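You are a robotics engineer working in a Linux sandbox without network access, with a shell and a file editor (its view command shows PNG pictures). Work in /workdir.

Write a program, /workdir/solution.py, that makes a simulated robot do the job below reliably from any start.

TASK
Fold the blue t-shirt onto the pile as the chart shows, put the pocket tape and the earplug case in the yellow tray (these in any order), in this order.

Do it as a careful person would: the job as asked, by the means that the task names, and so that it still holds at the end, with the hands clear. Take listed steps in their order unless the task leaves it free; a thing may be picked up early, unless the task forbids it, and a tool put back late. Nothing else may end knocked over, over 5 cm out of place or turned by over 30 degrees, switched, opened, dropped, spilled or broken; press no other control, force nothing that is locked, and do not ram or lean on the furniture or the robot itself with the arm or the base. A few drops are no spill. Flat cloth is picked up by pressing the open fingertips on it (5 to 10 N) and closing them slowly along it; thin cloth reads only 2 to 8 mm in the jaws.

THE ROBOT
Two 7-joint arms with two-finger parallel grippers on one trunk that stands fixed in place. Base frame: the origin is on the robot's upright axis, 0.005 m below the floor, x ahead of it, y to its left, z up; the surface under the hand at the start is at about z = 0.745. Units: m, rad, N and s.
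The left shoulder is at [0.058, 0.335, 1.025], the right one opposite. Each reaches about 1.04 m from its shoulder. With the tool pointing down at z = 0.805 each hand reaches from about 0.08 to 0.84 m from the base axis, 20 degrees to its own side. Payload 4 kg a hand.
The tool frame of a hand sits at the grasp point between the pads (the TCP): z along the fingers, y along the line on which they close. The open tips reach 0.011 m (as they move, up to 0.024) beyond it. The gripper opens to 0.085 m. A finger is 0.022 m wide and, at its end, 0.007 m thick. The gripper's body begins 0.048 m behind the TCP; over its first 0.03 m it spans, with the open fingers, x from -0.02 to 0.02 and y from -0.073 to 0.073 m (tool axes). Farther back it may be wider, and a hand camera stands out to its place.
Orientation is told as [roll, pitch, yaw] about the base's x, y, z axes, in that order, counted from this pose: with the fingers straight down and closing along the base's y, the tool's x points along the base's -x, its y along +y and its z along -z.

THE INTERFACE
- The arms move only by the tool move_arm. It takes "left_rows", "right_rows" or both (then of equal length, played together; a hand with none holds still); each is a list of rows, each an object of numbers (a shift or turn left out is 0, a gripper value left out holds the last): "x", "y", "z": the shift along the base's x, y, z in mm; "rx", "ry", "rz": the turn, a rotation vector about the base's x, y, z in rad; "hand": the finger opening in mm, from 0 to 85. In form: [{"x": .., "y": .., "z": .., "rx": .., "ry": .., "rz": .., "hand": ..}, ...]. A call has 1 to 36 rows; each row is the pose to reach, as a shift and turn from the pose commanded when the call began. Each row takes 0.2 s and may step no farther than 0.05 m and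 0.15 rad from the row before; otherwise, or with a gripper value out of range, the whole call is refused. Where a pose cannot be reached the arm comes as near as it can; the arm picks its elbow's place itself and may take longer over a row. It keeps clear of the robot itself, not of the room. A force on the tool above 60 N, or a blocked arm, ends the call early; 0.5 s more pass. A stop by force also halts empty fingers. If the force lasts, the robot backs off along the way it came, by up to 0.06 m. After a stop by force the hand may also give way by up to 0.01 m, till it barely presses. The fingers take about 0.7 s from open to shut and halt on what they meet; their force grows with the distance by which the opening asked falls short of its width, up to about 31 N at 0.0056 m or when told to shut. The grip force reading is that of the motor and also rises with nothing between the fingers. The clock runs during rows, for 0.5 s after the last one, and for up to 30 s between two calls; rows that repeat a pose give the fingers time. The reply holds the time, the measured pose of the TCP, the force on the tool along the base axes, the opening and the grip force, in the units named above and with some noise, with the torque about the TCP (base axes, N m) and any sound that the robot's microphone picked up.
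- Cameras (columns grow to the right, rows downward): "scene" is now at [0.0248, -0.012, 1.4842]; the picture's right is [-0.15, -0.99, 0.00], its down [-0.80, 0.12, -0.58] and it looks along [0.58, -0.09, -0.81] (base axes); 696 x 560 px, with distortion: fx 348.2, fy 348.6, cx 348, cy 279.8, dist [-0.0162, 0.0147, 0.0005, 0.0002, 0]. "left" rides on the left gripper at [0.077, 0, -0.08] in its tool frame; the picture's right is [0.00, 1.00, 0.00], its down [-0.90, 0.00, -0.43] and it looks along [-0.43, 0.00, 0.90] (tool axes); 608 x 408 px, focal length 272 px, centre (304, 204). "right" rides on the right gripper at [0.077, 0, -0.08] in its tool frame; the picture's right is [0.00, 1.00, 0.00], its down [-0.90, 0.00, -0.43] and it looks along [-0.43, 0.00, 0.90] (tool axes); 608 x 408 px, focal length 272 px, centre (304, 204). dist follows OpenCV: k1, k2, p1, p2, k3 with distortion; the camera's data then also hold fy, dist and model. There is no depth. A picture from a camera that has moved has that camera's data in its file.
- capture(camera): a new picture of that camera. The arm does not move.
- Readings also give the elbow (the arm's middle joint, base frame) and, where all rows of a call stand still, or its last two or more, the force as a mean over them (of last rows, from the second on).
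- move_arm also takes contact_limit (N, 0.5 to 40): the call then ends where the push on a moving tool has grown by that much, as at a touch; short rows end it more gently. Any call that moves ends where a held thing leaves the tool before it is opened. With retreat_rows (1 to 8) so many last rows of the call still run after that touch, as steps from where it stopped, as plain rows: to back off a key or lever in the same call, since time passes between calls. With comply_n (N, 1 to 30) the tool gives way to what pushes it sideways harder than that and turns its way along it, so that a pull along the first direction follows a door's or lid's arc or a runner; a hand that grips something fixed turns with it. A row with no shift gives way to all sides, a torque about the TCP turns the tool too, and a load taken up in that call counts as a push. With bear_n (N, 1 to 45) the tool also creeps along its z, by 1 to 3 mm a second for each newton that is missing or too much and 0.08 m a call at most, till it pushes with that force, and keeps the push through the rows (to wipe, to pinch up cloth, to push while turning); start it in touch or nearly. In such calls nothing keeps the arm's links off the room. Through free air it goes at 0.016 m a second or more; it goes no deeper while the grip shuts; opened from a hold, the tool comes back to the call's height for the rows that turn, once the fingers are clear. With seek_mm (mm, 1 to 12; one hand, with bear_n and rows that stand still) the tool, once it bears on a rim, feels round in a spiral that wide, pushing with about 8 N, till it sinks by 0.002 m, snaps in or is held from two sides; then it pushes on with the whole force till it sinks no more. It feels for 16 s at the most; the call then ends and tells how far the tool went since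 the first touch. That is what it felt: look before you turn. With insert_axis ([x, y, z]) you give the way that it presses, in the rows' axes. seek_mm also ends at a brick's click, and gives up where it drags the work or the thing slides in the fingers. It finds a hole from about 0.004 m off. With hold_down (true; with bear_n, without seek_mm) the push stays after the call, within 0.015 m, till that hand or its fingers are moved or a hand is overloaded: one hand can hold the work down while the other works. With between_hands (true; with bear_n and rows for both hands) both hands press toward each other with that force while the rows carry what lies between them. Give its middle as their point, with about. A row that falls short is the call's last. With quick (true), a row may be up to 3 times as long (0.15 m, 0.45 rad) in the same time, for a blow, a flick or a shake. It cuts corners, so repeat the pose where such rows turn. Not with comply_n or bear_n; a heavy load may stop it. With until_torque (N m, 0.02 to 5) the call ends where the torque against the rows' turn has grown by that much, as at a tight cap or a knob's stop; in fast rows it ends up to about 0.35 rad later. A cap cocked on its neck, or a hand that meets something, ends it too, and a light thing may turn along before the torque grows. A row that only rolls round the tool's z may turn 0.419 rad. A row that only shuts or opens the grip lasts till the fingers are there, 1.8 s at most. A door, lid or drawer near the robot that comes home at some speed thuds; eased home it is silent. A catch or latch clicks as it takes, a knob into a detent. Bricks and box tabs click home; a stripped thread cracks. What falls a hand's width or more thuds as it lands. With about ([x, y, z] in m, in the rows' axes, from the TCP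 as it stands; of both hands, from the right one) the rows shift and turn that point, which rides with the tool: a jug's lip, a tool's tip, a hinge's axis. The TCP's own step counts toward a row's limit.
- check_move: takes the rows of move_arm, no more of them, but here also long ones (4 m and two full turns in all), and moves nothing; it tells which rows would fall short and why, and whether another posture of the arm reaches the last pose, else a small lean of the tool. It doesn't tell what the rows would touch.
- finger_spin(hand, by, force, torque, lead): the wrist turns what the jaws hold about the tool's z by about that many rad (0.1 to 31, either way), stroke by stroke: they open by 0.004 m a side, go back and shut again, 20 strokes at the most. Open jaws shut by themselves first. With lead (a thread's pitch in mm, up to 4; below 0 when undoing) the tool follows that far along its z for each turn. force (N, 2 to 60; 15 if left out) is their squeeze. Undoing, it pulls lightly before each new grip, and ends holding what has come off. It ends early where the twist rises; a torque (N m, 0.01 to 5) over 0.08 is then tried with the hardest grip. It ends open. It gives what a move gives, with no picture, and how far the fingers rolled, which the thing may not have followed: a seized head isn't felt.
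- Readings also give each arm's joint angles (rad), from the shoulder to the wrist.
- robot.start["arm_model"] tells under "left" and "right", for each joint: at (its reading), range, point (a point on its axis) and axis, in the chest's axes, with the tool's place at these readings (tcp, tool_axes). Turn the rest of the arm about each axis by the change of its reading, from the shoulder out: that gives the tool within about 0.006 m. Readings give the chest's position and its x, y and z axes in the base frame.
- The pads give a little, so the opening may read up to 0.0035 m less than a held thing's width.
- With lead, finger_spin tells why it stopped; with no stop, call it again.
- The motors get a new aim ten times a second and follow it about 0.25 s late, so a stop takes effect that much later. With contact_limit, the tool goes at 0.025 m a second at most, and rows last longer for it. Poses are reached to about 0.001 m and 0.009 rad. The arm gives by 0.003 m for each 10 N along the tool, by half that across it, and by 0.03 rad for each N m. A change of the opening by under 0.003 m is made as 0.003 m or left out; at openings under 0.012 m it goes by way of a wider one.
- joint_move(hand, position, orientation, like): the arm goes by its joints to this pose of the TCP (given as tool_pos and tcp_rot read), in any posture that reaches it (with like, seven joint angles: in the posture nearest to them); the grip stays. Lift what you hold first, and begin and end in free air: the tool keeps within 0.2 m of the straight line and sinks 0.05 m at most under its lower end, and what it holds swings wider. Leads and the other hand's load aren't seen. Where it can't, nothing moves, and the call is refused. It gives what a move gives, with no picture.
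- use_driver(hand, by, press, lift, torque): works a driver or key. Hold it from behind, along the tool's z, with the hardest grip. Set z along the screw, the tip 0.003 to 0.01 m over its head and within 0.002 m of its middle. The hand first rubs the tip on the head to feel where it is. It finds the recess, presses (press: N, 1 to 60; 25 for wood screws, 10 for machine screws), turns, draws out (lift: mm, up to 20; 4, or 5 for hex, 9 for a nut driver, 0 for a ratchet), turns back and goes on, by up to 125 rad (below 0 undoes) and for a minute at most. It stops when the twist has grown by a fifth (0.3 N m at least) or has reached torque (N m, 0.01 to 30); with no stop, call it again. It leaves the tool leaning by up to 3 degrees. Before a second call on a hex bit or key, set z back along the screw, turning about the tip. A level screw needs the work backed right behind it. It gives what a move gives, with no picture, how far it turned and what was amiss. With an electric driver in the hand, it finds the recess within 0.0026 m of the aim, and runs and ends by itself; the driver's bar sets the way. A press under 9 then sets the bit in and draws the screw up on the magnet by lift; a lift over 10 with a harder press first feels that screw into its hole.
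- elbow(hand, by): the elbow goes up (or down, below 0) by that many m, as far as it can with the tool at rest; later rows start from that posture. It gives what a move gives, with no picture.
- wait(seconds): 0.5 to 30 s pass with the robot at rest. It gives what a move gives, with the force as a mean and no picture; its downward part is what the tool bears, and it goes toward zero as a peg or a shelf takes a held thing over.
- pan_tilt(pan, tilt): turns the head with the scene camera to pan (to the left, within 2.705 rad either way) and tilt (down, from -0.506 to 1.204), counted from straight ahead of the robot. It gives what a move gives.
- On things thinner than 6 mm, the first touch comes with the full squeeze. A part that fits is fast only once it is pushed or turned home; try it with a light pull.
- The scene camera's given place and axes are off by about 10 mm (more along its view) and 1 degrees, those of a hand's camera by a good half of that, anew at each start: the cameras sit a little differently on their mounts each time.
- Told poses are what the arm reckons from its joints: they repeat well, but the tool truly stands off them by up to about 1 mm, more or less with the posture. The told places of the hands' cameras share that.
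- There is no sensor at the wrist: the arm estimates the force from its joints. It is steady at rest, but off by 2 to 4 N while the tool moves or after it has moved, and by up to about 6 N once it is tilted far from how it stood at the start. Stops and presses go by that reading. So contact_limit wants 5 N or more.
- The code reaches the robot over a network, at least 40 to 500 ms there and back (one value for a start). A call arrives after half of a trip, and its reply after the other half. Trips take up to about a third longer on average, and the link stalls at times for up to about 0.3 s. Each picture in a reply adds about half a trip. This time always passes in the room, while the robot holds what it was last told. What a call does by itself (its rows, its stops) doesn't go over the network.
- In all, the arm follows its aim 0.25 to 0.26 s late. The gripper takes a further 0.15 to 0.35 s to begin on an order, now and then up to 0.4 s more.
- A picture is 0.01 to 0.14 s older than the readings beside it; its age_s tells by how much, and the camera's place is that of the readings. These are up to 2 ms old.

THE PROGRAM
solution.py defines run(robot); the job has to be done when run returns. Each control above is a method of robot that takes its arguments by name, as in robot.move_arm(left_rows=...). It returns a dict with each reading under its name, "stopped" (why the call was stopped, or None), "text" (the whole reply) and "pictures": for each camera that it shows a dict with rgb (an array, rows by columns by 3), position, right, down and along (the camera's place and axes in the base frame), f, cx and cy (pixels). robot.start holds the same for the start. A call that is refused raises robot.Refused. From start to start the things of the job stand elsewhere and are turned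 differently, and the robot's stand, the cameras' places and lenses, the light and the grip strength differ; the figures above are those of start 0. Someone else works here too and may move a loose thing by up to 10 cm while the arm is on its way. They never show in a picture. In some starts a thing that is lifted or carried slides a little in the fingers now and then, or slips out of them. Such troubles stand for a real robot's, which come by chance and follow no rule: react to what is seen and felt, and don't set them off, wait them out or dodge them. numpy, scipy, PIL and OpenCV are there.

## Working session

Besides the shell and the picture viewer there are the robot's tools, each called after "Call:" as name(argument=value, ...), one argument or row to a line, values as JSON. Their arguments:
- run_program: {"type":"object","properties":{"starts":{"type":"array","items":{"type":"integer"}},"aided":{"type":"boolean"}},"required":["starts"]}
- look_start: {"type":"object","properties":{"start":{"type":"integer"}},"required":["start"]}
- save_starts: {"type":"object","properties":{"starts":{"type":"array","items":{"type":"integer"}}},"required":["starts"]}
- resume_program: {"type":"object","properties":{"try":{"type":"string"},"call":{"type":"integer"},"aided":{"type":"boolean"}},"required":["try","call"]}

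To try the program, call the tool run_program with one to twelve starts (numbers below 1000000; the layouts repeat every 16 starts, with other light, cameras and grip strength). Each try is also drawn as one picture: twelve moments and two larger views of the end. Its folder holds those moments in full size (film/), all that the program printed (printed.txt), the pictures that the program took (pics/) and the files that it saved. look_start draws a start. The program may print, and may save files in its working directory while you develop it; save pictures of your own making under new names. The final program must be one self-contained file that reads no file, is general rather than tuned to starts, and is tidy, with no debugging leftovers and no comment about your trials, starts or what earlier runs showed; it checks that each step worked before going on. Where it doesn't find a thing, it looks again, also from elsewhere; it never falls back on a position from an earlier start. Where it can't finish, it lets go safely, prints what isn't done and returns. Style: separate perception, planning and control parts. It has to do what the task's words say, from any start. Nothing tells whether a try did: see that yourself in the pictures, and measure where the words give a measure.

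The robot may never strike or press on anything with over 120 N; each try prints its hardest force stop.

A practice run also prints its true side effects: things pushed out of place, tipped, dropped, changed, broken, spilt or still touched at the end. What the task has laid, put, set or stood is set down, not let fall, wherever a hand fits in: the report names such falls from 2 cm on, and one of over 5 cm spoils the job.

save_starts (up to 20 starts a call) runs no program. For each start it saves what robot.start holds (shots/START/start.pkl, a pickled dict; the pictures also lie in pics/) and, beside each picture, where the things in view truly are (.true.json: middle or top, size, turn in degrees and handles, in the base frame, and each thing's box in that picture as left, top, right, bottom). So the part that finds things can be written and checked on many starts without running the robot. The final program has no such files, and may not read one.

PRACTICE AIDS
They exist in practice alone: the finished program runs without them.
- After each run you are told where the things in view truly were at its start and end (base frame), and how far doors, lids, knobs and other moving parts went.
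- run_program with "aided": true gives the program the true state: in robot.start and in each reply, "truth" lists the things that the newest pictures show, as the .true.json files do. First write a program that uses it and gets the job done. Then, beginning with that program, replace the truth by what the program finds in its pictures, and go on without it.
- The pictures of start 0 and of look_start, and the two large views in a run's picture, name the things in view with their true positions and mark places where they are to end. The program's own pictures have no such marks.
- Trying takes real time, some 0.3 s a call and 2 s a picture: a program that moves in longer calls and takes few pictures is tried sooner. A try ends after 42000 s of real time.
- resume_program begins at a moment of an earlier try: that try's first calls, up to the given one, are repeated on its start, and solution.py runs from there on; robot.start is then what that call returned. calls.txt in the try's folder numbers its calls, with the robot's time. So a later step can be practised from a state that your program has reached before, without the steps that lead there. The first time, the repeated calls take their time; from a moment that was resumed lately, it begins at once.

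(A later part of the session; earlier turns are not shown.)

```bash
cd /workdir && cat src/e_job.py dev/build.py dev/wrap.py dev/h_film.py dev/lib.py dev/kin.py dev/mont.py
```

```text
# ======================================================================================
# The job: each step looks, plans, acts and checks
# ======================================================================================

NOMINAL_GROUND = 0.745


class Job:
    def __init__(self, robot):
        self.arms = Arms(robot)
        self.ground = NOMINAL_GROUND
        self.boxes = {}

    # ---- looking -------------------------------------------------------------------

    def travel(self, **goals):
        self.arms.travel(goals, self.ground + 0.09)

    def look(self, **cameras):
        """Views from the named hands; each is given a level place, a height and a slant."""
        self.travel(**{hand: viewing_pose(at_height(xy, self.ground + height), ahead=ahead)
                       for hand, (xy, height, ahead) in cameras.items()})
        return [self.arms.view(hand) for hand in cameras]

    def rest_pose(self, hand):
        shoulder = self.arms.reach[hand].shoulder
        return Pose(at_height(shoulder[:2] + vec(0.33, 0.2 * np.sign(shoulder[1])), self.ground + 0.3), 0.0)

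    def cloth_outline(self, views, height, inside, radius=0.6, cell=0.002):
        outlines = [o for o in find_outlines(views, is_blue, height, inside, radius, cell) if area(o) > 0.002]
        if not outlines:
            raise Unfinished("the shirt is not to be seen")
        return min(outlines, key=lambda outline: distance_to(outline, inside))

    def survey(self):
        arms = self.arms
        for hand in HANDS:
            arms.swing_to(hand, self.rest_pose(hand))
        scene = arms.view("scene")
        rough = Garment(find_outlines([scene], is_blue, self.ground, vec(0.7, -0.2), 0.7, 0.004)[0])
        spot = rough.point(rough.bottom + 0.2, rough.sides[0] - 0.075)
        if rough.right[0] < 0:
            raise Unfinished("the shirt does not lie with its collar to the left")
        view, = self.look(right=(spot - vec(0.03, 0), 0.4, 0.0))
        edge = find_table_edge(view, self.ground, spot + rough.right * 0.1, -rough.right)
        self.travel(right=Pose(at_height(edge + rough.right * 0.06, self.ground + 0.035), 0.0, 0.0))
        self.ground = arms.feel_down("right", 0.08)

        middle = rough.middle()
        ends = {"left": middle + rough.up * 0.24, "right": middle - rough.up * 0.22}
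        near = self.look(**{h: (ends[h] - vec(0.33, 0), 0.46, 0.0) for h in HANDS})
        far = self.look(**{h: (ends[h] - vec(0.04, 0), 0.44, 0.3) for h in HANDS})
        self.shirt = shirt = Garment(self.cloth_outline(near + far, self.ground + PLY, middle))

        fronts = [find_table_edge(view, self.ground, shirt.point(along, shirt.sides[0] - 0.03), -shirt.right)
                  for view, along in zip(near, (shirt.top, shirt.bottom + 0.15))]
        side = find_table_edge(near[0], self.ground, shirt.point(shirt.top + 0.05, shirt.sides[0] + 0.2), shirt.up)
        left = unit(fronts[0] - fronts[1])
        self.table = Table(fronts[0] + left * ((side - fronts[0]) @ left), -left_of(left), left)
        for thing in (TAPE, CASE, TRAY):
            self.boxes[thing] = find_thing(scene, thing, self.ground, vec(0.7, -0.2), 0.8, 0.6)

        patches = [o for o in find_outlines(near[1:], is_blue, self.ground + 0.03, ends["right"], 0.7, 0.004)
                   if distance_to(shirt.outline, centroid(o)) > 0.03]
        self.pile_top = self.ground + 0.04
        pile = self.measure_pile(centroid(patches[0]))
        self.travel(right=Pose(at_height(pile.middle() - pile.up * 0.06, self.pile_top + 0.05), 0.0, 0.0))
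        self.pile_top = arms.feel_down("right", 0.08)
        self.pile_home = self.pile = self.measure_pile(pile.middle())

    def measure_pile(self, middle, above=0.0):
        views = self.look(right=(middle - vec(0.1, 0), 0.48, 0.0))
        return Garment(self.cloth_outline(views, self.pile_top + above - 0.008, middle, 0.35, 0.0015), self.table.away)

    def measure_shirt(self, middle, plies):
        up = self.shirt.up
        views = self.look(left=(middle + up * 0.2 - vec(0.03, 0), 0.46, 0.0),
                          right=(middle - up * 0.2 - vec(0.08, 0), 0.46, 0.0))
        self.shirt = Garment(self.cloth_outline(views, self.ground + plies * PLY * 0.7, middle), up)
        return self.shirt

    def locate(self, thing):
        """Looks at a thing from above, and wider afield if it is not where it was."""
        for height, radius in ((0.3, 0.25), (0.48, 0.5), (0.3, 0.25), (0.3, 0.25)):
            guess = self.boxes[thing].middle
            view, = self.look(left=(guess - vec(0.03, 0), height, 0.0))
            box = find_thing(view, thing, self.ground, guess, radius)
            self.boxes[thing] = box or self.boxes[thing]
            if box and np.linalg.norm(box.middle - guess) < 0.05:
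                return box
        raise Unfinished(f"the {thing.name} is not to be seen")

    # ---- small things and the tray -------------------------------------------------

    def footprints(self, without):
        return [box.corners() for thing, box in self.boxes.items() if thing is not without]

    def pick_up(self, thing):
        arms, reach = self.arms, self.arms.reach["left"]
        for _ in range(5):
            box = self.locate(thing)
            closing = choose_closing(box, self.footprints(thing))
            size = thing.length if abs(closing @ box.along) > 0.7 else thing.width
            grip = Pose(at_height(box.middle, self.ground + 0.005 - tip_shortening(size)),
                        reach.heading_along(box.middle, left_of(closing)), size + 0.02)
            self.travel(left=grip.moved(up=0.05, opening=OPEN))
            close = find_thing(arms.view("left"), thing, self.ground, box.middle, 0.1)
            if not close or np.linalg.norm(close.middle - box.middle) > 0.008:
                continue
            grip = grip.moved(closing * ((close.middle - box.middle) @ closing))
            if arms.follow({"left": [grip.moved(up=0.04), grip]}, step=0.005, contact_limit=8):
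                arms.set_opening("left", size - 0.008)
                if abs(arms.width("left") - size) < 0.005:
                    return closing
                arms.set_opening("left", grip.opening)
        raise Unfinished(f"the {thing.name} could not be gripped")

    def put_down(self, thing, place, closing, floor):
        arms = self.arms
        start, width = arms.pose["left"], arms.width("left")
        heading = arms.reach["left"].heading_along(place, left_of(closing))
        end = replace(start, tip=at_height(place, start.tip[2] + floor), heading=heading)
        lift = TRAY.height + 0.009
        arms.follow({"left": [start.moved(up=lift), end.moved(up=lift - floor)]}, step=0.03)
        arms.follow({"left": [end.moved(up=-0.002)]}, step=0.004, contact_limit=6)
        arms.set_opening("left", width + 0.014)
        arms.move({"left": [arms.pose["left"].moved(up=0.06)]})
        self.boxes[thing] = replace(self.boxes[thing], middle=place)

    def slide_tray(self, target):
        arms, reach = self.arms, self.arms.reach["left"]
        for _ in range(4):
            tray = self.locate(TRAY)
            if np.linalg.norm(tray.middle - target) < 0.012:
                return
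            inward = tray.along * np.sign(tray.along @ self.table.away)
            wall = tray.middle - inward * (TRAY.length - TRAY_WALL) / 2
            grip = Pose(at_height(wall, self.ground + 0.011), reach.heading_along(wall, left_of(inward)), 0.028)
            self.travel(left=grip.moved(up=0.03))
            if arms.follow({"left": [grip]}, step=0.005, contact_limit=8):
                arms.set_opening("left", 0.0)
                held = arms.pose["left"]
                shift = target - tray.middle
                arms.follow({"left": [held.moved(up=0.002), held.moved(shift, 0.002), held.moved(shift)]}, step=0.02)
                arms.set_opening("left", grip.opening)
                self.boxes[TRAY] = replace(tray, middle=target)
        raise Unfinished("the tray could not be moved")

    def make_room(self):
        shirt, table = self.shirt, self.table
        self.travel(right=self.rest_pose("right"))
        for thing in (TAPE, CASE, TRAY):
            self.locate(thing)
        self.tray_home = tray = self.boxes[TRAY]
        collar = shirt.point(shirt.top, shirt.sides[0])
        self.margin = max(0.118, table.from_left(collar) - (0.27 - collar[1]))
        aside = table.point(table.from_front(shirt.middle()) + 0.01, 0.085)
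        lane = hull(tray.corners(), tray.corners() + aside - tray.middle)
        for thing in sorted((TAPE, CASE), key=lambda t: table.from_left(self.boxes[t].middle)):
            for _ in range(4):
                shape = self.boxes[thing].corners()
                if table.from_left(shape).max() < self.margin - 0.025 and gap_between(shape, lane) > 0.006:
                    break
                closing = self.pick_up(thing)
                spot = parking_place(self.boxes[thing], closing, table, self.footprints(thing) + [lane])
                self.put_down(thing, spot.middle, table.away, 0.0)
                self.locate(thing)
        self.slide_tray(aside)

    def fill_tray(self):
        self.travel(right=self.rest_pose("right"))
        self.slide_tray(self.tray_home.middle)
        for thing, end in ((TAPE, 1), (CASE, -1)):
            tray = self.locate(TRAY)
            along = tray.along * np.sign(tray.along @ self.table.away)
            self.pick_up(thing)
            self.put_down(thing, tray.middle + along * end * 0.034, left_of(along), TRAY_FLOOR)
        self.travel(left=self.rest_pose("left"))

    # ---- the shirt -----------------------------------------------------------------

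    def bite_at(self, hand, corner, corner_points, outward, plies, **more):
        return choose_bite(self.arms.reach[hand], self.shirt.outline, corner, corner_points, outward,
                           self.ground, plies, **more)

    def pinch(self, bites):
        arms = self.arms
        self.travel(**{h: b.open_pose(arms.reach[h], self.ground).moved(up=0.16, opening=OPEN)
                       for h, b in bites.items()})
        for h in bites:
            q = arms.reading[h + "_joint angles"]
            if q[1] < 0 or q[5] < 0 or abs(q[2]) > 1.5:
                arms.swing_to(h, arms.pose[h])
        self.travel(**{h: b.open_pose(arms.reach[h], self.ground).moved(up=0.06, opening=OPEN)
                       for h, b in bites.items()})
        for hand, bite in bites.items():
            height = self.ground + bite.plies * PLY * 0.7
            outline = self.cloth_outline([arms.view(hand)], height, bite.anchor, 0.12, 0.0007)
            bites[hand] = bite.fitted(outline, 0.05)
        poses = {h: b.open_pose(arms.reach[h], self.ground) for h, b in bites.items()}
        arms.move({h: [p.moved(up=0.04), p.moved(up=0.02), p.moved(up=0.01), p] for h, p in poses.items()})
        arms.press(bites, 7)
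        paths = {}
        for hand, bite in bites.items():
            start, held = arms.pose[hand], bite.plies * PLY
            paths[hand] = [start.moved(-bite.outward * (start.opening - max(gap, held)) / 2, opening=gap)
                           for gap in [*np.linspace(start.opening, 0, 7)[1:], 0.0, 0.0]]
        arms.move(paths, bear_n=7)
        return bites

    def fold(self, bites, targets, normal, plies, roundness):
        arms = self.arms
        paths = {}
        for h, bite in bites.items():
            height = self.ground + plies[h] * PLY + 0.004 + 0.011 * np.sin(arms.pose[h].lean)
            paths[h] = fold_path(arms.pose[h], bite.outward, at_height(targets[h], height), normal, roundness)
        arms.move(paths, step=0.04)
        arms.move({h: smoothing_path(arms.pose[h], mirrored(bite.outward, normal), bite, self.ground + plies[h] * PLY)
                   for h, bite in bites.items()}, step=0.02)

    def side_bites(self, side):
        shirt = self.shirt
        outward = shirt.right * side
        sleeve_points = outward + 0.27 * shirt.up
        hem = shirt.point(shirt.bottom, shirt.sides[(side + 1) // 2])
        return {"left": self.bite_at("left", farthest(shirt.outline, sleeve_points), sleeve_points, outward, 1),
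                "right": self.bite_at("right", hem, outward - shirt.up, outward, 1)}

    def fold_near_side(self):
        arms, shirt = self.arms, self.shirt
        crease = (shirt.neck() + shirt.sides.mean()) / 2 - self.pile.width / 2 - 0.003
        ends = np.array([shirt.point(along, crease) for along in (shirt.bottom, shirt.top)])
        draw = min(self.table.from_front(ends).min() - 0.015, ends[:, 0].max() - 0.33)
        bites = self.pinch(self.side_bites(-1))
        shift = -shirt.right * draw + shirt.up * 0.01
        flat = {h: arms.pose[h].moved(shift) for h in HANDS}
        targets = {h: flat[h].tip[:2] + 2 * (crease - draw - flat[h].tip[:2] @ shirt.right) * shirt.right for h in HANDS}
        paths = {}
        for h in HANDS:
            path = fold_path(flat[h], bites[h].outward, at_height(targets[h], self.ground + 3 * PLY), shirt.right, 1.45)
            reach = np.linalg.norm(targets[h] - flat[h].tip[:2]) / 2
            raised = flat[h].moved(shirt.right * reach * 0.10, reach * 0.4)
            paths[h] = [raised.moved(-shift), raised] + path[2:]
        arms.move(paths, step=0.04)
        arms.move({h: smoothing_path(arms.pose[h], mirrored(bite.outward, shirt.right), bite, self.ground + 2 * PLY)
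                   for h, bite in bites.items()}, step=0.02)
        self.measure_shirt(shirt.middle() + shift + shirt.right * 0.05, 1)

    def centre_shirt(self):
        arms, shirt = self.arms, self.shirt
        across = shirt.neck() + 0.02
        shift = self.table.left * (self.table.from_left(shirt.point(shirt.top, across)) - self.margin)
        spot = shirt.point(shirt.top - 0.06, across)
        self.travel(left=Pose(at_height(spot, self.ground + PLY + 0.002 - tip_shortening(OPEN)), bearing(-shirt.up)))
        arms.press(["left"], 5)
        arms.move({"left": [arms.pose["left"].moved(shift)]}, step=0.02, bear_n=5)
        self.measure_shirt(shirt.middle() + shift, 1)

    def fold_far_side(self):
        shirt = self.shirt
        crease = shirt.sides[0] + self.pile.width + 0.005
        bites = self.pinch(self.side_bites(1))
        tips = {h: self.arms.pose[h].tip[:2] for h in HANDS}
        targets = {h: tip + 2 * (crease - tip @ shirt.right) * shirt.right for h, tip in tips.items()}
        self.fold(bites, targets, shirt.right, {"left": 3, "right": 2}, 1.45)
        self.measure_shirt(shirt.middle() - shirt.right * 0.05, 2)

    def fold_hem_up(self):
        shirt = self.shirt
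        bites = self.pinch({h: self.bite_at(h, shirt.point(shirt.bottom, across), side * shirt.right - shirt.up, -shirt.up, 2)
                            for h, across, side in zip(HANDS, shirt.sides, (-1, 1))})
        shoulders = min(shirt.top_at(shirt.sides[0] + 0.02), shirt.top_at(shirt.sides[1] - 0.02))
        crease = (shirt.bottom + shoulders - 0.008) / 2
        tips = {h: self.arms.pose[h].tip[:2] for h in HANDS}
        targets = {h: tip + 2 * (crease - tip @ shirt.up) * shirt.up for h, tip in tips.items()}
        self.fold(bites, targets, shirt.up, {"left": 4, "right": 4}, 1.25)
        self.measure_shirt(shirt.point((crease + shirt.top) / 2, shirt.sides.mean()) - shirt.up * 0.1, 4)

    def draw_pile_near(self):
        arms, shirt, table = self.arms, self.shirt, self.table
        pile = self.measure_pile(self.pile.middle())
        shift = table.left * (table.from_left(pile.outline).min() - table.from_left(shirt.outline).max() - 0.06)
        shift -= table.away * (table.from_front(pile.outline).min() - 0.01)
        spot = pile.middle() + unit(shift) * 0.07
        self.travel(right=Pose(at_height(spot, self.pile_top + 0.004 - tip_shortening(OPEN)), bearing(-shift)))
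        arms.press(["right"], 5)
        arms.move({"right": [arms.pose["right"].moved(shift)]}, step=0.015, bear_n=5)
        self.pile = self.measure_pile(pile.middle() + shift)

    def turn_onto_pile(self):
        arms, shirt, pile = self.arms, self.shirt, self.pile
        depth = 0.034
        bites = self.pinch({h: self.bite_at(h, shirt.point(shirt.bottom, across), side * shirt.right - shirt.up, -shirt.up, 4, depth=depth)
                            for h, across, side in zip(("right", "left"), shirt.sides, (-1, 1))})
        arms.move(turn_over_paths(dict(arms.pose), depth, shirt, pile, self.pile_top), step=0.035)
        arms.move({h: smoothing_path(arms.pose[h], -pile.up, bite, self.pile_top + 4 * PLY)
                   for h, bite in bites.items()}, step=0.02)
        self.arms.travel({"left": self.rest_pose("left")}, self.pile_top + 0.1)
        self.measure_pile(pile.middle(), 0.016)

    def push_pile_back(self):
        arms, pile = self.arms, self.pile
        shift = self.pile_home.middle() - pile.middle()
        way = unit(shift)
        contact = pile.middle() - way * pile.width / 2 / (way @ pile.right)
        pose = Pose(at_height(contact + pile.right * 0.003, self.ground + 0.011 - tip_shortening(OPEN)), bearing(pile.right), lean=0.5)
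        self.arms.travel({"right": pose.moved(-way * 0.035)}, self.pile_top + 0.08)
        arms.move({"right": [pose.moved(shift)]}, step=0.02)
        arms.move({"right": [pose.moved(shift - way * 0.03, 0.005)]})
        self.measure_pile(self.pile_home.middle(), 0.016)

    def steps(self):
        return [self.survey, self.make_room, self.fold_near_side, self.centre_shirt, self.fold_far_side,
                self.fold_hem_up, self.draw_pile_near, self.turn_onto_pile, self.push_pile_back, self.fill_tray]


def run(robot):
    for step in Job(robot).steps():
        step()
"""build.py final | dev FIRST LAST [state.pkl|-] [hook.py ...]"""
import sys,glob,base64,zlib
src=''.join(open(f).read() for f in sorted(glob.glob('/workdir/src/*.py')))
if sys.argv[1]=='dev':
    st=None
    if len(sys.argv)>4 and sys.argv[4]!='-': st=base64.b64encode(zlib.compress(open(sys.argv[4],'rb').read())).decode()
    src+=open('/workdir/dev/wrap.py').read()+f'\nFIRST,LAST={sys.argv[2]},{sys.argv[3]}\nSTATE={st!r}\n'
    for f in sys.argv[5:]: src+=open(f).read()
compile(src,'solution.py','exec'); open('/workdir/solution.py','w').write(src)

# ---------------- development wrapper ----------------
import pickle, time, traceback, base64, zlib, os
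np.set_printoptions(precision=3, suppress=True, linewidth=200)
class Spy:
    def __init__(s, robot):
        s._r=robot; s.start=robot.start; s.Refused=robot.Refused; s.n=0; s.t0=time.time(); s.truth={}; s.log=open('log.txt','w'); s.k=0; s.tag=''
    def say(s,*a): print(*a,file=s.log,flush=True)
    def __getattr__(s,name):
        def f(**kw):
            try: r=getattr(s._r,name)(**kw)
            except Exception as e: s.say('REFUSED',name,e); raise
            s.n+=1
            for t in r.get('truth',[]):
                if 'centre' in t: s.truth[t['name']+(str(t['foot_top_z'][0]>s.ground+0.01) if t['name'].startswith('folded') else '')]=t
            if name=='capture':
                s.say(f'{s.n} capture',kw['camera'])
                p=r['pictures'][kw['camera']]
                cv2.imwrite(f"v{s.n:03d}_{s.tag}_{kw['camera']}.jpg",p['rgb'][...,::-1],[1,92])
                pickle.dump({k:v for k,v in p.items() if k!='rgb'},open(f"v{s.n:03d}.pkl",'wb'))
            else:
                odd=[l for l in r['text'].split('\n') if not l.startswith(('left_','right_','time','chest','head','left joints','right joints','truth'))]
                s.say(f"{s.n} {name} t={r['time']} real={time.time()-s.t0:.0f}",{k:(len(v) if k.endswith('rows') else v) for k,v in kw.items() if k not in('position','orientation','like')},*odd)
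                for h in HANDS:
                    if h+'_rows' in kw or kw.get('hand')==h: s.say('     ',h[0],r[h+'_tool_pos'],'F',r[h+'_force'],'w',r[h+'_width'],'g',r[h+'_grip_force'],'q',np.round(r[h+'_joint angles'],1))
            return r
        return f
def describe(job,spy):
    for k in ('shirt','pile'):
        g=getattr(job,k,None)
        if g is not None: spy.say(f'  seen {k}: middle',g.middle(),f'dir {np.degrees(bearing(g.up)):.1f} L {g.length:.3f} W {g.width:.3f} neckoff {g.neck()-g.sides.mean():.3f}')
    spy.say('  ground',job.ground,getattr(job,'pile_top',0),getattr(job,'table',0))
    for k,t in spy.truth.items(): spy.say('  true',k,{a:b for a,b in t.items() if a not in('name','box','size')})
def film(job,spy,cams=('left','right','scene')):
    for c in cams: spy.capture(camera=c)
def run(robot):
    spy=Spy(robot); spy.ground=0.74
    if STATE:
        job=pickle.loads(zlib.decompress(base64.b64decode(STATE))); job.arms.robot=spy
        job.arms.reading=spy.wait(seconds=0.5); spy.ground=job.ground
    else: job=Job(spy)
    hook(job,spy)
    steps=job.steps()
    for i,step in list(enumerate(steps))[FIRST:LAST]:
        spy.tag=f's{i}'; spy.say('=== STEP',i,step.__name__)
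        try: step()
        except Exception as e:
            spy.say(traceback.format_exc()); print('FAILED in',step.__name__,repr(e)); film(job,spy); describe(job,spy); break
        spy.ground=job.ground; describe(job,spy)
        job.arms.robot=None; rd=job.arms.reading; job.arms.reading=None
        pickle.dump(job,open(f'state{i+1}_call{spy.n}.pkl','wb')); job.arms.robot=spy; job.arms.reading=rd
    print('real',round(time.time()-spy.t0))
def hook(job,spy): pass
import sys,types
if __name__ not in sys.modules or getattr(sys.modules[__name__],'Job',None) is not Job:
    pass
_m=types.ModuleType('sol'); sys.modules['sol']=_m
for _k,_v in list(globals().items()):
    if isinstance(_v,(type,types.FunctionType)) and _v.__module__==__name__: _v.__module__='sol'; setattr(_m,_k,_v)
def hook(job,spy):
    old=Arms.move
    def move(self,paths,step=0.045,**o):
        n=len(next(iter(paths.values())))
        if len(paths)==2 and n>=14 and not o:
            film(job,spy,('left','right'))
            cuts=[0,2,4,9,n] if spy.tag=='s7' else [0,n//2,n]
            for a,b in zip(cuts,cuts[1:]):
                old(self,{h:p[a:b] for h,p in paths.items()},step); film(job,spy)
        else: old(self,paths,step,**o)
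    Arms.move=move
import sys,glob,types,pickle,json,os,re
from PIL import Image
_m=types.ModuleType('sol'); sys.modules['sol']=_m
exec(''.join(open(f).read() for f in sorted(glob.glob('/workdir/src/*.py'))),_m.__dict__)
globals().update({k:v for k,v in _m.__dict__.items() if not k.startswith('__')})
np.set_printoptions(precision=3,suppress=True,linewidth=170)
def state(run,i=None):
    fs=sorted(glob.glob(f'/workdir/runs/{run}/state{i or "*"}_*.pkl'),key=lambda f:int(re.search(r'state(\d+)',f)[1]))
    return pickle.load(open(fs[-1],'rb'))
def view(run,n,job):
    f=glob.glob(f'/workdir/runs/{run}/v{n:03d}_*.jpg')[0]; p=pickle.load(open(f'/workdir/runs/{run}/v{n:03d}.pkl','rb'))
    p['rgb']=np.array(Image.open(f)); return View(p,job.arms.mount.get(f[:-4].split('_')[-1]))
def topview(v,z,mid,r,cell=0.001,lines=()):
    s=np.arange(r,-r,-cell); g=at_height(np.stack(np.meshgrid(s,s,indexing='ij'),-1)+mid,z)
    im=v.colours(g)[0].astype(np.uint8).copy()
    for pts,col in lines: cv2.polylines(im,[np.round(((mid+r-pts)/cell)[:,::-1]).astype(np.int32)],True,col,1)
    return im
def save(ims,cols,f='/tmp/a.png'):
    while len(ims)%cols: ims.append(ims[0]*0)
    Image.fromarray(np.vstack([np.hstack(ims[i:i+cols]) for i in range(0,len(ims),cols)])).save(f)
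class Chain:
    def __init__(self, model, chest):
        self.at = np.array(model['at']); self.lim = np.array(model['range'])
        self.pt = np.array(model['point']) + chest; self.ax = np.array(model['axis'])
        self.ax /= np.linalg.norm(self.ax, axis=1)[:, None]
        self.tcp = np.array(model['tcp']) + chest; self.R = np.array(model['tool_axes']).T
    def fk(self, q):
        R, t = np.eye(3), np.zeros(3); P, A = [], []
        turns = Rot.from_rotvec(self.ax * (np.asarray(q) - self.at)[:, None]).as_matrix()
        for p, a, T in zip(self.pt, self.ax, turns):
            P.append(R @ p + t); A.append(R @ a)
            t = t + R @ (p - T @ p); R = R @ T
        return R @ self.tcp + t, R @ self.R, np.array(P), np.array(A)
    def ik(self, p, R, q0, iters=80):
        q = np.array(q0, float)
        for i in range(iters):
            pp, RR, P, A = self.fk(q)
            e = np.r_[p - pp, 0.3 * Rot.from_matrix(R @ RR.T).as_rotvec()]
            J = np.vstack([np.cross(A, pp - P).T, 0.3 * A.T])
            Ji = J.T @ np.linalg.inv(J @ J.T + 1e-4 * np.eye(6))
            g = np.zeros(7); g[2] = 0.3 * (q0[2] - q[2]) * (i < iters - 10)
            dq = Ji @ e + g - Ji @ (J @ g)
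            q = np.clip(q + dq * min(1, 0.3 / (np.abs(dq).max() + 1e-9)), self.lim[:, 0] + 0.03, self.lim[:, 1] - 0.03)
        return q, np.linalg.norm(e)
import sys
from PIL import Image, ImageDraw
out=sys.argv[1]; cols=int(sys.argv[2]); W=int(sys.argv[3]); fs=sys.argv[4:]
ims=[]
for f in fs:
    crop=None
    if '@' in f: f,c=f.split('@'); crop=tuple(map(int,c.split(',')))
    im=Image.open(f).convert('RGB')
    if crop: im=im.crop(crop)
    im=im.resize((W,int(im.height*W/im.width)),Image.LANCZOS)
    ImageDraw.Draw(im).text((3,3),f.split('/')[-1],fill=(255,255,0))
    ims.append(im)
rows=[ims[i:i+cols] for i in range(0,len(ims),cols)]
M=Image.new('RGB',(W*cols,sum(max(i.height for i in r) for r in rows)))
y=0
for r in rows:
    for j,i in enumerate(r): M.paste(i,(j*W,y))
    y+=max(i.height for i in r)
M.save(out)
```

```bash
cd /workdir && ls runs/008_start0 && sed -n '/STEP 2/,$p' runs/008_start0/log.txt | cut -c1-330
```

```text
calls.txt
film
film.png
log.txt
pics
printed.txt
solution.py
state1_call19.pkl
state2_call47.pkl
state3_call69.pkl
state4_call75.pkl
state5_call96.pkl
v003.pkl
v003_s0_scene.jpg
v005.pkl
v005_s0_right.jpg
v009.pkl
v009_s0_left.jpg
v010.pkl
v010_s0_right.jpg
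v012.pkl
v012_s0_left.jpg
v013.pkl
v013_s0_right.jpg
v015.pkl
v015_s0_right.jpg
v019.pkl
v019_s0_right.jpg
v022.pkl
v022_s1_left.jpg
v024.pkl
v024_s1_left.jpg
v026.pkl
v026_s1_left.jpg
v028.pkl
v028_s1_left.jpg
v030.pkl
v030_s1_left.jpg
v038.pkl
v038_s1_left.jpg
v040.pkl
v040_s1_left.jpg
v047.pkl
v047_s1_left.jpg
v051.pkl
v051_s2_left.jpg
v052.pkl
v052_s2_right.jpg
v056.pkl
v056_s2_left.jpg
v057.pkl
v057_s2_right.jpg
v059.pkl
v059_s2_left.jpg
v060.pkl
v060_s2_right.jpg
v061.pkl
v061_s2_scene.jpg
v063.pkl
v063_s2_left.jpg
v064.pkl
v064_s2_right.jpg
v065.pkl
v065_s2_scene.jpg
v068.pkl
v068_s2_left.jpg
v069.pkl
v069_s2_right.jpg
v074.pkl
v074_s3_left.jpg
v075.pkl
v075_s3_right.jpg
v078.pkl
v078_s4_left.jpg
v079.pkl
v079_s4_right.jpg
v083.pkl
v083_s4_left.jpg
v084.pkl
v084_s4_right.jpg
v086.pkl
v086_s4_left.jpg
v087.pkl
v087_s4_right.jpg
v088.pkl
v088_s4_scene.jpg
v090.pkl
v090_s4_left.jpg
v091.pkl
v091_s4_right.jpg
v092.pkl
v092_s4_scene.jpg
v095.pkl
v095_s4_left.jpg
v096.pkl
v096_s4_right.jpg
v098.pkl
v098_s5_left.jpg
v099.pkl
v099_s5_right.jpg
v100.pkl
v100_s5_scene.jpg
=== STEP 2 fold_near_side
48 move_arm t=101.1 real=77 {'left_rows': 16, 'right_rows': 16}
      l [0.3692, -0.0424, 0.9333] F [-0.3, 0.3, 0.5] w 0.0852 g 0.1 q [-1.8 -0.6 -2.3  1.5 -0.5  1.2  1.2]
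      r [0.4953, -0.5417, 0.9328] F [-0.2, 1.8, 0.8] w 0.0852 g 0.1 q [-0.7  0.6 -0.4  1.5  0.2  1.1 -1.3]
49 joint_move t=108.1 real=82 {'hand': 'left'}
      l [0.3692, -0.0419, 0.9333] F [0.2, 1.0, 1.2] w 0.0852 g 0.1 q [ 0.6  0.6 -0.4  1.5  0.2  1.1  0.5]
50 move_arm t=109.6 real=83 {'left_rows': 4, 'right_rows': 4}
      l [0.3683, -0.0432, 0.8325] F [-0.7, 1.3, 0.4] w 0.0852 g 0.1 q [ 0.7  0.7 -0.3  1.7  0.3  0.8  0.5]
      r [0.4949, -0.541, 0.8329] F [-0.6, 0.7, 0.7] w 0.0852 g 0.0 q [-0.7  0.7 -0.3  1.7  0.3  0.8 -1.4]
51 capture left
52 capture right
53 move_arm t=112.0 real=91 {'left_rows': 4, 'right_rows': 4}
      l [0.3615, -0.0431, 0.7727] F [0.5, -0.3, 1.5] w 0.0324 g 0.1 q [ 0.7  0.8 -0.3  1.7  0.3  0.7  0.4]
      r [0.4919, -0.5423, 0.773] F [-0.4, -0.1, 0.7] w 0.0324 g 0.1 q [-0.6  0.8 -0.3  1.7  0.3  0.7 -1.4]
54 move_arm t=113.3 real=102 {'left_rows': 3, 'right_rows': 3, 'bear_n': 7}
      l [0.3615, -0.0432, 0.7704] F [0.4, 0.8, 5.1] w 0.0324 g 0.1 q [ 0.7  0.8 -0.3  1.7  0.3  0.7  0.4]
      r [0.4936, -0.5428, 0.7699] F [0.5, 0.0, 6.3] w 0.0328 g 1.0 q [-0.6  0.8 -0.3  1.7  0.3  0.7 -1.4]
55 move_arm t=115.8 real=129 {'left_rows': 8, 'right_rows': 8, 'bear_n': 7}
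      l [0.3755, -0.0442, 0.7712] F [-1.7, 0.8, 6.9] w 0.002 g 31.0 q [ 0.7  0.8 -0.3  1.7  0.3  0.7  0.4]
      r [0.5068, -0.543, 0.771] F [-2.9, 0.8, 6.8] w 0.0016 g 30.7 q [-0.6  0.8 -0.3  1.7  0.3  0.7 -1.4]
56 capture left
57 capture right
58 move_arm t=120.6 real=172 {'left_rows': 19, 'right_rows': 19}
      l [0.3416, -0.0335, 0.9876] F [-0.5, -0.7, -0.8] w 0.002 g 30.9 q [ 0.7  0.4 -0.4  1.5  0.2  1.2  0.5]
      r [0.3396, -0.5319, 0.8542] F [-0.8, -0.1, 1.3] w 0.0016 g 30.9 q [-0.9  0.4 -0.4  2.1  0.3  0.7 -1.2]
59 capture left
60 capture right
61 capture scene
62 move_arm t=124.3 real=204 {'left_rows': 12, 'right_rows': 12}
      l [0.5608, -0.0348, 0.7806] F [0.2, 1.4, 1.5] w 0.002 g 30.6 q [ 0.5  1.  -0.3  1.1  0.3  1.   0.8]
      r [0.4259, -0.5326, 0.7807] F [-0.5, 0.1, 0.1] w 0.0016 g 31.0 q [-0.7  0.7 -0.3  1.9  0.3  0.6 -1.4]
63 capture left
64 capture right
65 capture scene
66 move_arm t=127.2 real=228 {'left_rows': 7, 'right_rows': 7}
      l [0.5966, -0.035, 0.8266] F [-1.3, 1.0, 0.6] w 0.016 g 0.1 q [ 0.5  1.  -0.3  0.9  0.3  1.2  0.8]
      r [0.4636, -0.5323, 0.827] F [0.0, 0.9, -0.2] w 0.0156 g 0.1 q [-0.7  0.6 -0.3  1.8  0.3  0.8 -1.4]
67 move_arm t=131.1 real=230 {'left_rows': 16, 'right_rows': 16}
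      l [0.4653, -0.0034, 1.0995] F [1.0, 0.4, -0.7] w 0.0848 g 0.1 q [ 0.9  0.3  0.1  1.4  0.4  1.1 -1. ]
      r [0.4124, -0.4033, 1.0994] F [0.8, 0.3, 0.0] w 0.0852 g 0.1 q [-0.8 -0.2 -0.3  1.9 -0.3  1.   0.5]
68 capture left
69 capture right
  seen shirt: middle [ 0.536 -0.209] dir 89.7 L 0.692 W 0.392 neckoff -0.052
  seen pile: middle [ 0.567 -0.756] dir 3.9 L 0.352 W 0.271 neckoff -0.003
  ground 0.744700299998799 0.781700347998759 Table(corner=array([0.327, 0.447]), away=array([ 1.   , -0.003]), left=array([0.003, 1.   ]))
  true blue t-shirt {'centre': [0.532, -0.191, 0.749], 'corners': [[0.357, 0.113, 0.749], [0.336, -0.556, 0.748], [0.732, -0.557, 0.747], [0.856, -0.017, 0.747]], 'top_z': 0.773, 'own_corners': [[0.732, -0.557, 0.747], [0.429, -0.551, 0.756], [0.567, -0.013, 0.757], [0.846, -0.008, 0.746]], 'lies_open': 0.8, 'neck': [0.483, 0.12
  true pocket tape {'centre': [0.465, 0.394, 0.758], 'yaw': -90.0, 'tilt': 0, 'foot_top_z': [0.745, 0.771]}
  true earplug case {'centre': [0.394, 0.355, 0.755], 'yaw': 70.0, 'tilt': 0, 'foot_top_z': [0.745, 0.765]}
  true folded t-shirtTrue {'centre': [0.569, -0.753, 0.774], 'yaw': -86.0, 'tilt': 0, 'foot_top_z': [0.765, 0.784]}
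  true folded t-shirtFalse {'centre': [0.585, -0.756, 0.754], 'yaw': -89.0, 'tilt': 0, 'foot_top_z': [0.742, 0.767]}
  true yellow tray {'centre': [0.745, 0.361, 0.76], 'yaw': -90.0, 'tilt': 0, 'foot_top_z': [0.745, 0.775]}
  true folding chart {'centre': [0.919, -0.791, 0.878], 'yaw': -91.0, 'tilt': 0, 'foot_top_z': [0.745, 1.01]}
=== STEP 3 centre_shirt
70 move_arm t=135.9 real=236 {'left_rows': 18}
      l [0.5058, 0.077, 0.7614] F [0.6, -0.3, 1.1] w 0.0852 g 0.1 q [ 0.4  0.8 -0.2  1.6  0.3  0.7  0.9]
71 move_arm t=137.1 real=244 {'left_rows': 3, 'bear_n': 5}
      l [0.5049, 0.0771, 0.7587] F [0.5, 0.8, 2.8] w 0.0852 g 0.5 q [ 0.4  0.8 -0.2  1.6  0.3  0.7  0.9]
72 move_arm t=139.2 real=259 {'left_rows': 7, 'bear_n': 5}
      l [0.5065, 0.2094, 0.7579] F [-0.2, -2.8, 2.9] w 0.0852 g 1.2 q [ 0.1  0.8 -0.2  1.8  0.3  0.6  1. ]
73 move_arm t=143.4 real=266 {'left_rows': 18, 'right_rows': 18}
      l [0.471, 0.1243, 1.0975] F [0.8, -0.1, 1.2] w 0.0848 g 0.1 q [ 0.6  0.1  0.   1.7  0.3  1.  -0.7]
      r [0.4204, -0.2761, 1.0997] F [0.9, 0.6, -0.3] w 0.0852 g 0.1 q [-0.7 -0.2 -0.7  1.9 -0.2  1.   0.1]
74 capture left
75 capture right
  seen shirt: middle [ 0.539 -0.082] dir 90.7 L 0.695 W 0.389 neckoff -0.049
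  seen pile: middle [ 0.567 -0.756] dir 3.9 L 0.352 W 0.271 neckoff -0.003
  ground 0.744700299998799 0.781700347998759 Table(corner=array([0.327, 0.447]), away=array([ 1.   , -0.003]), left=array([0.003, 1.   ]))
  true blue t-shirt {'centre': [0.535, -0.064, 0.749], 'corners': [[0.854, 0.112, 0.747], [0.357, 0.239, 0.749], [0.344, -0.432, 0.748], [0.741, -0.427, 0.747]], 'top_z': 0.773, 'own_corners': [[0.741, -0.427, 0.747], [0.438, -0.428, 0.756], [0.568, 0.111, 0.758], [0.844, 0.121, 0.746]], 'lies_open': 0.79, 'neck': [0.483, 0.248,
  true pocket tape {'centre': [0.465, 0.394, 0.758], 'yaw': -90.0, 'tilt': 0, 'foot_top_z': [0.745, 0.771]}
  true earplug case {'centre': [0.394, 0.355, 0.755], 'yaw': 70.0, 'tilt': 0, 'foot_top_z': [0.745, 0.765]}
  true folded t-shirtTrue {'centre': [0.569, -0.753, 0.774], 'yaw': -86.0, 'tilt': 0, 'foot_top_z': [0.765, 0.784]}
  true folded t-shirtFalse {'centre': [0.585, -0.756, 0.754], 'yaw': -89.0, 'tilt': 0, 'foot_top_z': [0.742, 0.767]}
  true yellow tray {'centre': [0.745, 0.361, 0.76], 'yaw': -90.0, 'tilt': 0, 'foot_top_z': [0.745, 0.775]}
  true folding chart {'centre': [0.919, -0.791, 0.878], 'yaw': -91.0, 'tilt': 0, 'foot_top_z': [0.745, 1.01]}
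=== STEP 4 fold_far_side
76 move_arm t=148.2 real=270 {'left_rows': 15, 'right_rows': 15}
      l [0.8351, 0.1212, 0.9343] F [0.9, -0.9, 2.9] w 0.0848 g 0.1 q [ 0.1  1.1 -0.2  0.5 -0.1  1.2  0.8]
      r [0.7298, -0.4064, 0.9326] F [-0.7, 1.0, 1.7] w 0.0852 g 0.0 q [-0.2  1.1 -0.5  0.6  0.4  1.6 -1.6]
77 move_arm t=149.9 real=271 {'left_rows': 4, 'right_rows': 4}
      l [0.8358, 0.1197, 0.8335] F [0.1, -1.3, 2.1] w 0.0848 g 0.0 q [ 0.1  1.2 -0.3  0.5 -0.1  1.1  0.8]
      r [0.7304, -0.4059, 0.8321] F [0.9, 0.0, -0.7] w 0.0852 g 0.1 q [-0.3  1.1 -0.5  0.7  0.4  1.3 -1.6]
78 capture left
79 capture right
80 move_arm t=152.4 real=278 {'left_rows': 4, 'right_rows': 4}
      l [0.8431, 0.1126, 0.7766] F [0.3, 0.3, 2.5] w 0.032 g 0.1 q [ 0.1  1.3 -0.3  0.5 -0.1  1.   0.9]
      r [0.7312, -0.4057, 0.7729] F [-0.7, -0.9, -0.3] w 0.032 g 0.1 q [-0.3  1.2 -0.5  0.8  0.5  1.2 -1.6]
81 move_arm t=153.6 real=288 {'left_rows': 3, 'right_rows': 3, 'bear_n': 7}
      l [0.8448, 0.1111, 0.7721] F [0.1, -0.7, 2.3] w 0.032 g 0.1 q [ 0.1  1.3 -0.3  0.5 -0.1  1.   0.9]
      r [0.7322, -0.4057, 0.7703] F [-1.1, -0.9, 7.5] w 0.0324 g 1.1 q [-0.3  1.2 -0.5  0.8  0.5  1.2 -1.6]
82 move_arm t=160.7 real=358 {'left_rows': 8, 'right_rows': 8, 'bear_n': 7}
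      l [0.8373, 0.1007, 0.7724] F [0.3, 1.1, 7.3] w 0.0028 g 5.6 q [ 0.1  1.3 -0.3  0.6 -0.1  0.9  0.9]
      r [0.7188, -0.4058, 0.7709] F [2.0, -0.8, 6.6] w 0.0 g 24.4 q [-0.3  1.2 -0.5  0.9  0.5  1.2 -1.7]
83 capture left
84 capture right
85 move_arm t=164.4 real=392 {'left_rows': 13, 'right_rows': 13}
      l [0.6154, 0.1001, 0.9963] F [-1.2, -0.3, 0.8] w 0.0024 g 4.1 q [-0.1  0.7 -0.5  1.2 -0.1  1.2  1.3]
      r [0.6223, -0.4077, 0.8623] F [0.2, -0.2, 1.5] w 0.0 g 25.4 q [-0.4  0.8 -0.5  1.3  0.4  1.1 -1.7]
86 capture left
87 capture right
88 capture scene
89 move_arm t=167.9 real=421 {'left_rows': 11, 'right_rows': 11}
      l [0.3986, 0.0947, 0.7865] F [0.5, -0.4, 0.0] w 0.0024 g 4.4 q [-0.1  0.9 -0.6  1.9  0.   0.6  1.8]
      r [0.5289, -0.408, 0.7796] F [0.2, -1.6, 1.0] w 0.0 g 24.9 q [-0.5  0.8 -0.5  1.7  0.5  0.7 -1.8]
90 capture left
91 capture right
92 capture scene
93 move_arm t=170.7 real=443 {'left_rows': 8, 'right_rows': 8}
      l [0.3679, 0.1161, 0.8332] F [-0.5, 0.9, 0.5] w 0.0164 g 0.2 q [-0.2  0.7 -0.7  2.  -0.   0.7  1.8]
      r [0.4916, -0.4078, 0.8278] F [0.1, 0.3, 1.1] w 0.016 g 0.1 q [-0.5  0.7 -0.5  1.8  0.4  0.8 -1.8]
94 move_arm t=175.7 real=446 {'left_rows': 20, 'right_rows': 20}
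      l [0.4217, 0.1172, 1.0995] F [0.5, 1.9, 1.3] w 0.0852 g 0.1 q [-0.1  0.  -0.8  1.8  0.4  1.1 -0.9]
      r [0.3762, -0.283, 1.099] F [2.0, 0.6, -0.7] w 0.0852 g 0.0 q [-0.5 -0.3 -0.5  2.  -0.2  1.   0.1]
95 capture left
96 capture right
  seen shirt: middle [ 0.504 -0.081] dir 91.1 L 0.689 W 0.319 neckoff -0.009
  seen pile: middle [ 0.567 -0.756] dir 3.9 L 0.352 W 0.271 neckoff -0.003
  ground 0.744700299998799 0.781700347998759 Table(corner=array([0.327, 0.447]), away=array([ 1.   , -0.003]), left=array([0.003, 1.   ]))
  true blue t-shirt {'centre': [0.491, -0.065, 0.752], 'corners': [[0.609, 0.242, 0.751], [0.359, 0.239, 0.75], [0.348, -0.432, 0.748], [0.732, -0.366, 0.747]], 'top_z': 0.775, 'own_corners': [[0.732, -0.366, 0.747], [0.442, -0.426, 0.756], [0.568, 0.112, 0.752], [0.394, 0.106, 0.763]], 'lies_open': 0.57, 'neck': [0.485, 0.247, 
  true pocket tape {'centre': [0.465, 0.394, 0.758], 'yaw': -90.0, 'tilt': 0, 'foot_top_z': [0.745, 0.771]}
  true earplug case {'centre': [0.394, 0.355, 0.755], 'yaw': 70.0, 'tilt': 0, 'foot_top_z': [0.745, 0.765]}
  true folded t-shirtTrue {'centre': [0.569, -0.753, 0.774], 'yaw': -86.0, 'tilt': 0, 'foot_top_z': [0.765, 0.784]}
  true folded t-shirtFalse {'centre': [0.585, -0.756, 0.754], 'yaw': -89.0, 'tilt': 0, 'foot_top_z': [0.742, 0.767]}
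  true yellow tray {'centre': [0.745, 0.361, 0.76], 'yaw': -90.0, 'tilt': 0, 'foot_top_z': [0.745, 0.775]}
  true folding chart {'centre': [0.919, -0.791, 0.878], 'yaw': -91.0, 'tilt': 0, 'foot_top_z': [0.745, 1.01]}
=== STEP 5 fold_hem_up
97 move_arm t=180.2 real=451 {'left_rows': 15, 'right_rows': 15} left hand out of reach, approached as far as the arm can: row 13 (row 13: the arm would meet the other arm; short by 0.015 m and 0.017 rad)
      l [0.3642, -0.3693, 0.9563] F [1.0, 0.2, 1.1] w 0.0852 g 0.0 q [ 1.1  1.1 -0.7  0.6  1.   1.3 -1. ]
      r [0.6731, -0.3779, 0.9498] F [0.2, 1.1, 1.0] w 0.0852 g 0.1 q [-0.3  0.8 -0.5  1.   0.4  1.4 -0.1]
REFUSED joint_move it found no way there; nothing moved
Traceback (most recent call last):
  File "solution.py", line 1034, in run
    try: step()
         ~~~~^^
  File "solution.py", line 939, in fold_hem_up
    bites = self.pinch({h: self.bite_at(h, shirt.point(shirt.bottom, across), side * shirt.right - shirt.up, -shirt.up, 2)
  File "solution.py", line 857, in pinch
    self.travel(**{h: b.open_pose(arms.reach[h], self.ground).moved(up=0.16, opening=OPEN)
    ~~~~~~~~~~~^^^^^^^^^^^^^^^^^^^^^^^^^^^^^^^^^^^^^^^^^^^^^^^^^^^^^^^^^^^^^^^^^^^^^^^^^^^
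  File "solution.py", line 686, in travel
    self.arms.travel(goals, self.ground + 0.09)
    ~~~~~~~~~~~~~~~~^^^^^^^^^^^^^^^^^^^^^^^^^^^
  File "solution.py", line 655, in travel
    self.swing_to(hand, raised(goal).moved(up=0.05))
    ~~~~~~~~~~~~~^^^^^^^^^^^^^^^^^^^^^^^^^^^^^^^^^^^
  File "solution.py", line 591, in swing_to
    self.reading = self.robot.joint_move(hand=hand, position=tcp.tolist(), orientation=angles.tolist(), like=like)
                   ~~~~~~~~~~~~~~~~~~~~~^^^^^^^^^^^^^^^^^^^^^^^^^^^^^^^^^^^^^^^^^^^^^^^^^^^^^^^^^^^^^^^^^^^^^^^^^^
  File "solution.py", line 999, in f
    try: r=getattr(s._r,name)(**kw)
           ~~~~~~~~~~~~~~~~~~^^^^^^
Refused: it found no way there; nothing moved

98 capture left
99 capture right
100 capture scene
  seen shirt: middle [ 0.504 -0.081] dir 91.1 L 0.689 W 0.319 neckoff -0.009
  seen pile: middle [ 0.567 -0.756] dir 3.9 L 0.352 W 0.271 neckoff -0.003
  ground 0.744700299998799 0.781700347998759 Table(corner=array([0.327, 0.447]), away=array([ 1.   , -0.003]), left=array([0.003, 1.   ]))
  true blue t-shirt {'centre': [0.491, -0.065, 0.752], 'corners': [[0.609, 0.242, 0.751], [0.359, 0.239, 0.75], [0.348, -0.432, 0.748], [0.732, -0.366, 0.747]], 'top_z': 0.775, 'own_corners': [[0.732, -0.366, 0.747], [0.442, -0.426, 0.756], [0.568, 0.112, 0.752], [0.394, 0.106, 0.763]], 'lies_open': 0.57, 'neck': [0.485, 0.247, 
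  true pocket tape {'centre': [0.465, 0.394, 0.758], 'yaw': -90.0, 'tilt': 0, 'foot_top_z': [0.745, 0.771]}
  true earplug case {'centre': [0.394, 0.355, 0.755], 'yaw': 70.0, 'tilt': 0, 'foot_top_z': [0.745, 0.765]}
  true folded t-shirtTrue {'centre': [0.569, -0.753, 0.774], 'yaw': -86.0, 'tilt': 0, 'foot_top_z': [0.765, 0.784]}
  true folded t-shirtFalse {'centre': [0.585, -0.756, 0.754], 'yaw': -89.0, 'tilt': 0, 'foot_top_z': [0.742, 0.767]}
  true yellow tray {'centre': [0.745, 0.361, 0.76], 'yaw': -90.0, 'tilt': 0, 'foot_top_z': [0.745, 0.775]}
  true folding chart {'centre': [0.919, -0.791, 0.878], 'yaw': -91.0, 'tilt': 0, 'foot_top_z': [0.745, 1.01]}
```

```bash
cd /workdir && r=runs/008_start0 && python3 dev/mont.py /tmp/a.png 3 600 $r/v078* $r/v079* 2>/dev/null; python3 dev/mont.py /tmp/a.png 3 600 $r/v078*.jpg $r/v079*.jpg $r/v083*.jpg $r/v084*.jpg $r/v087*.jpg $r/v088*.jpg $r/v095*.jpg $r/v096*.jpg $r/v100*.jpg; sed -n '/STEP 4/,/seen shirt/p' runs/008_start4/log.txt | cut -c1-230
```

```text
=== STEP 4 fold_far_side
76 move_arm t=156.3 real=339 {'left_rows': 17, 'right_rows': 17}
      l [0.8544, 0.1233, 0.9217] F [1.8, 1.0, 0.1] w 0.0851 g 0.0 q [ 0.1  1.1 -0.2  0.5 -0.2  1.1  0.7]
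      r [0.7555, -0.3994, 0.9208] F [-0.2, 0.8, 1.2] w 0.0851 g 0.0 q [-0.2  1.1 -0.6  0.5  0.6  1.5 -1.6]
77 move_arm t=157.8 real=340 {'left_rows': 4, 'right_rows': 4}
      l [0.8553, 0.1216, 0.8233] F [2.3, -0.9, 1.5] w 0.0851 g 0.2 q [ 0.1  1.2 -0.2  0.5 -0.2  1.   0.8]
      r [0.7565, -0.398, 0.8202] F [-0.7, -1.0, 1.1] w 0.0851 g 0.2 q [-0.2  1.2 -0.6  0.6  0.5  1.4 -1.6]
78 capture left
79 capture right
80 move_arm t=160.1 real=349 {'left_rows': 4, 'right_rows': 4}
      l [0.8576, 0.1191, 0.762] F [1.7, -0.7, 1.4] w 0.032 g 0.0 q [ 0.1  1.3 -0.2  0.5 -0.2  0.9  0.8]
      r [0.7563, -0.3993, 0.7596] F [-1.1, -0.1, 1.2] w 0.032 g 0.0 q [-0.2  1.3 -0.6  0.6  0.6  1.3 -1.6]
81 move_arm t=161.4 real=360 {'left_rows': 3, 'right_rows': 3, 'bear_n': 7}
      l [0.8605, 0.1175, 0.7601] F [1.2, -0.1, 4.2] w 0.0324 g 0.2 q [ 0.1  1.3 -0.2  0.5 -0.2  0.9  0.8]
      r [0.7565, -0.3993, 0.7589] F [-2.1, 0.2, 5.4] w 0.0324 g 0.7 q [-0.2  1.3 -0.6  0.6  0.6  1.3 -1.6]
82 move_arm t=163.8 real=388 {'left_rows': 8, 'right_rows': 8, 'bear_n': 7}
      l [0.852, 0.1077, 0.7601] F [1.6, -0.3, 7.6] w 0.0029 g 30.3 q [ 0.1  1.3 -0.2  0.6 -0.2  0.9  0.8]
      r [0.7442, -0.3994, 0.7591] F [0.8, -0.6, 6.5] w 0.0 g 22.6 q [-0.3  1.3 -0.6  0.7  0.6  1.3 -1.7]
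83 capture left
84 capture right
85 move_arm t=167.2 real=430 {'left_rows': 11, 'right_rows': 11}
      l [0.6437, 0.1032, 0.9698] F [0.8, -1.5, 0.9] w 0.0029 g 30.2 q [-0.1  0.8 -0.5  1.1 -0.1  1.2  1.3]
      r [0.6579, -0.4019, 0.8389] F [0.5, -0.2, -0.9] w 0.0 g 23.5 q [-0.4  1.  -0.6  1.1  0.6  1.2 -1.8]
86 capture left
87 capture right
88 capture scene
89 move_arm t=170.4 real=467 {'left_rows': 9, 'right_rows': 9}
      l [0.4407, 0.0962, 0.7746] F [1.1, -1.3, 0.2] w 0.0029 g 29.8 q [-0.1  0.9 -0.6  1.7  0.   0.8  1.9]
      r [0.5759, -0.4042, 0.7681] F [-0.4, 0.6, 0.4] w 0.0 g 23.1 q [-0.5  0.9 -0.6  1.6  0.6  0.9 -1.9]
90 capture left
91 capture right
92 capture scene
93 move_arm t=173.2 real=494 {'left_rows': 8, 'right_rows': 8}
      l [0.4115, 0.12, 0.8211] F [0.5, -0.9, -0.5] w 0.016 g 0.0 q [-0.2  0.8 -0.6  1.8 -0.   0.8  1.9]
      r [0.5391, -0.4059, 0.8145] F [0.6, 0.5, 0.3] w 0.016 g 0.1 q [-0.5  0.8 -0.6  1.7  0.6  0.9 -1.9]
94 move_arm t=178.3 real=497 {'left_rows': 20, 'right_rows': 20}
      l [0.4438, 0.1204, 1.0862] F [1.9, 0.7, 0.7] w 0.0851 g 0.0 q [ 0.3  0.1 -0.4  1.8  0.4  1.  -0.9]
      r [0.4053, -0.2788, 1.0874] F [-0.8, 1.1, 1.0] w 0.0851 g 0.1 q [-0.7 -0.3 -0.7  2.  -0.2  0.9  0.1]
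95 capture left
96 capture right
  seen shirt: middle [ 0.548 -0.074] dir 92.3 L 0.680 W 0.342 neckoff -0.031
```

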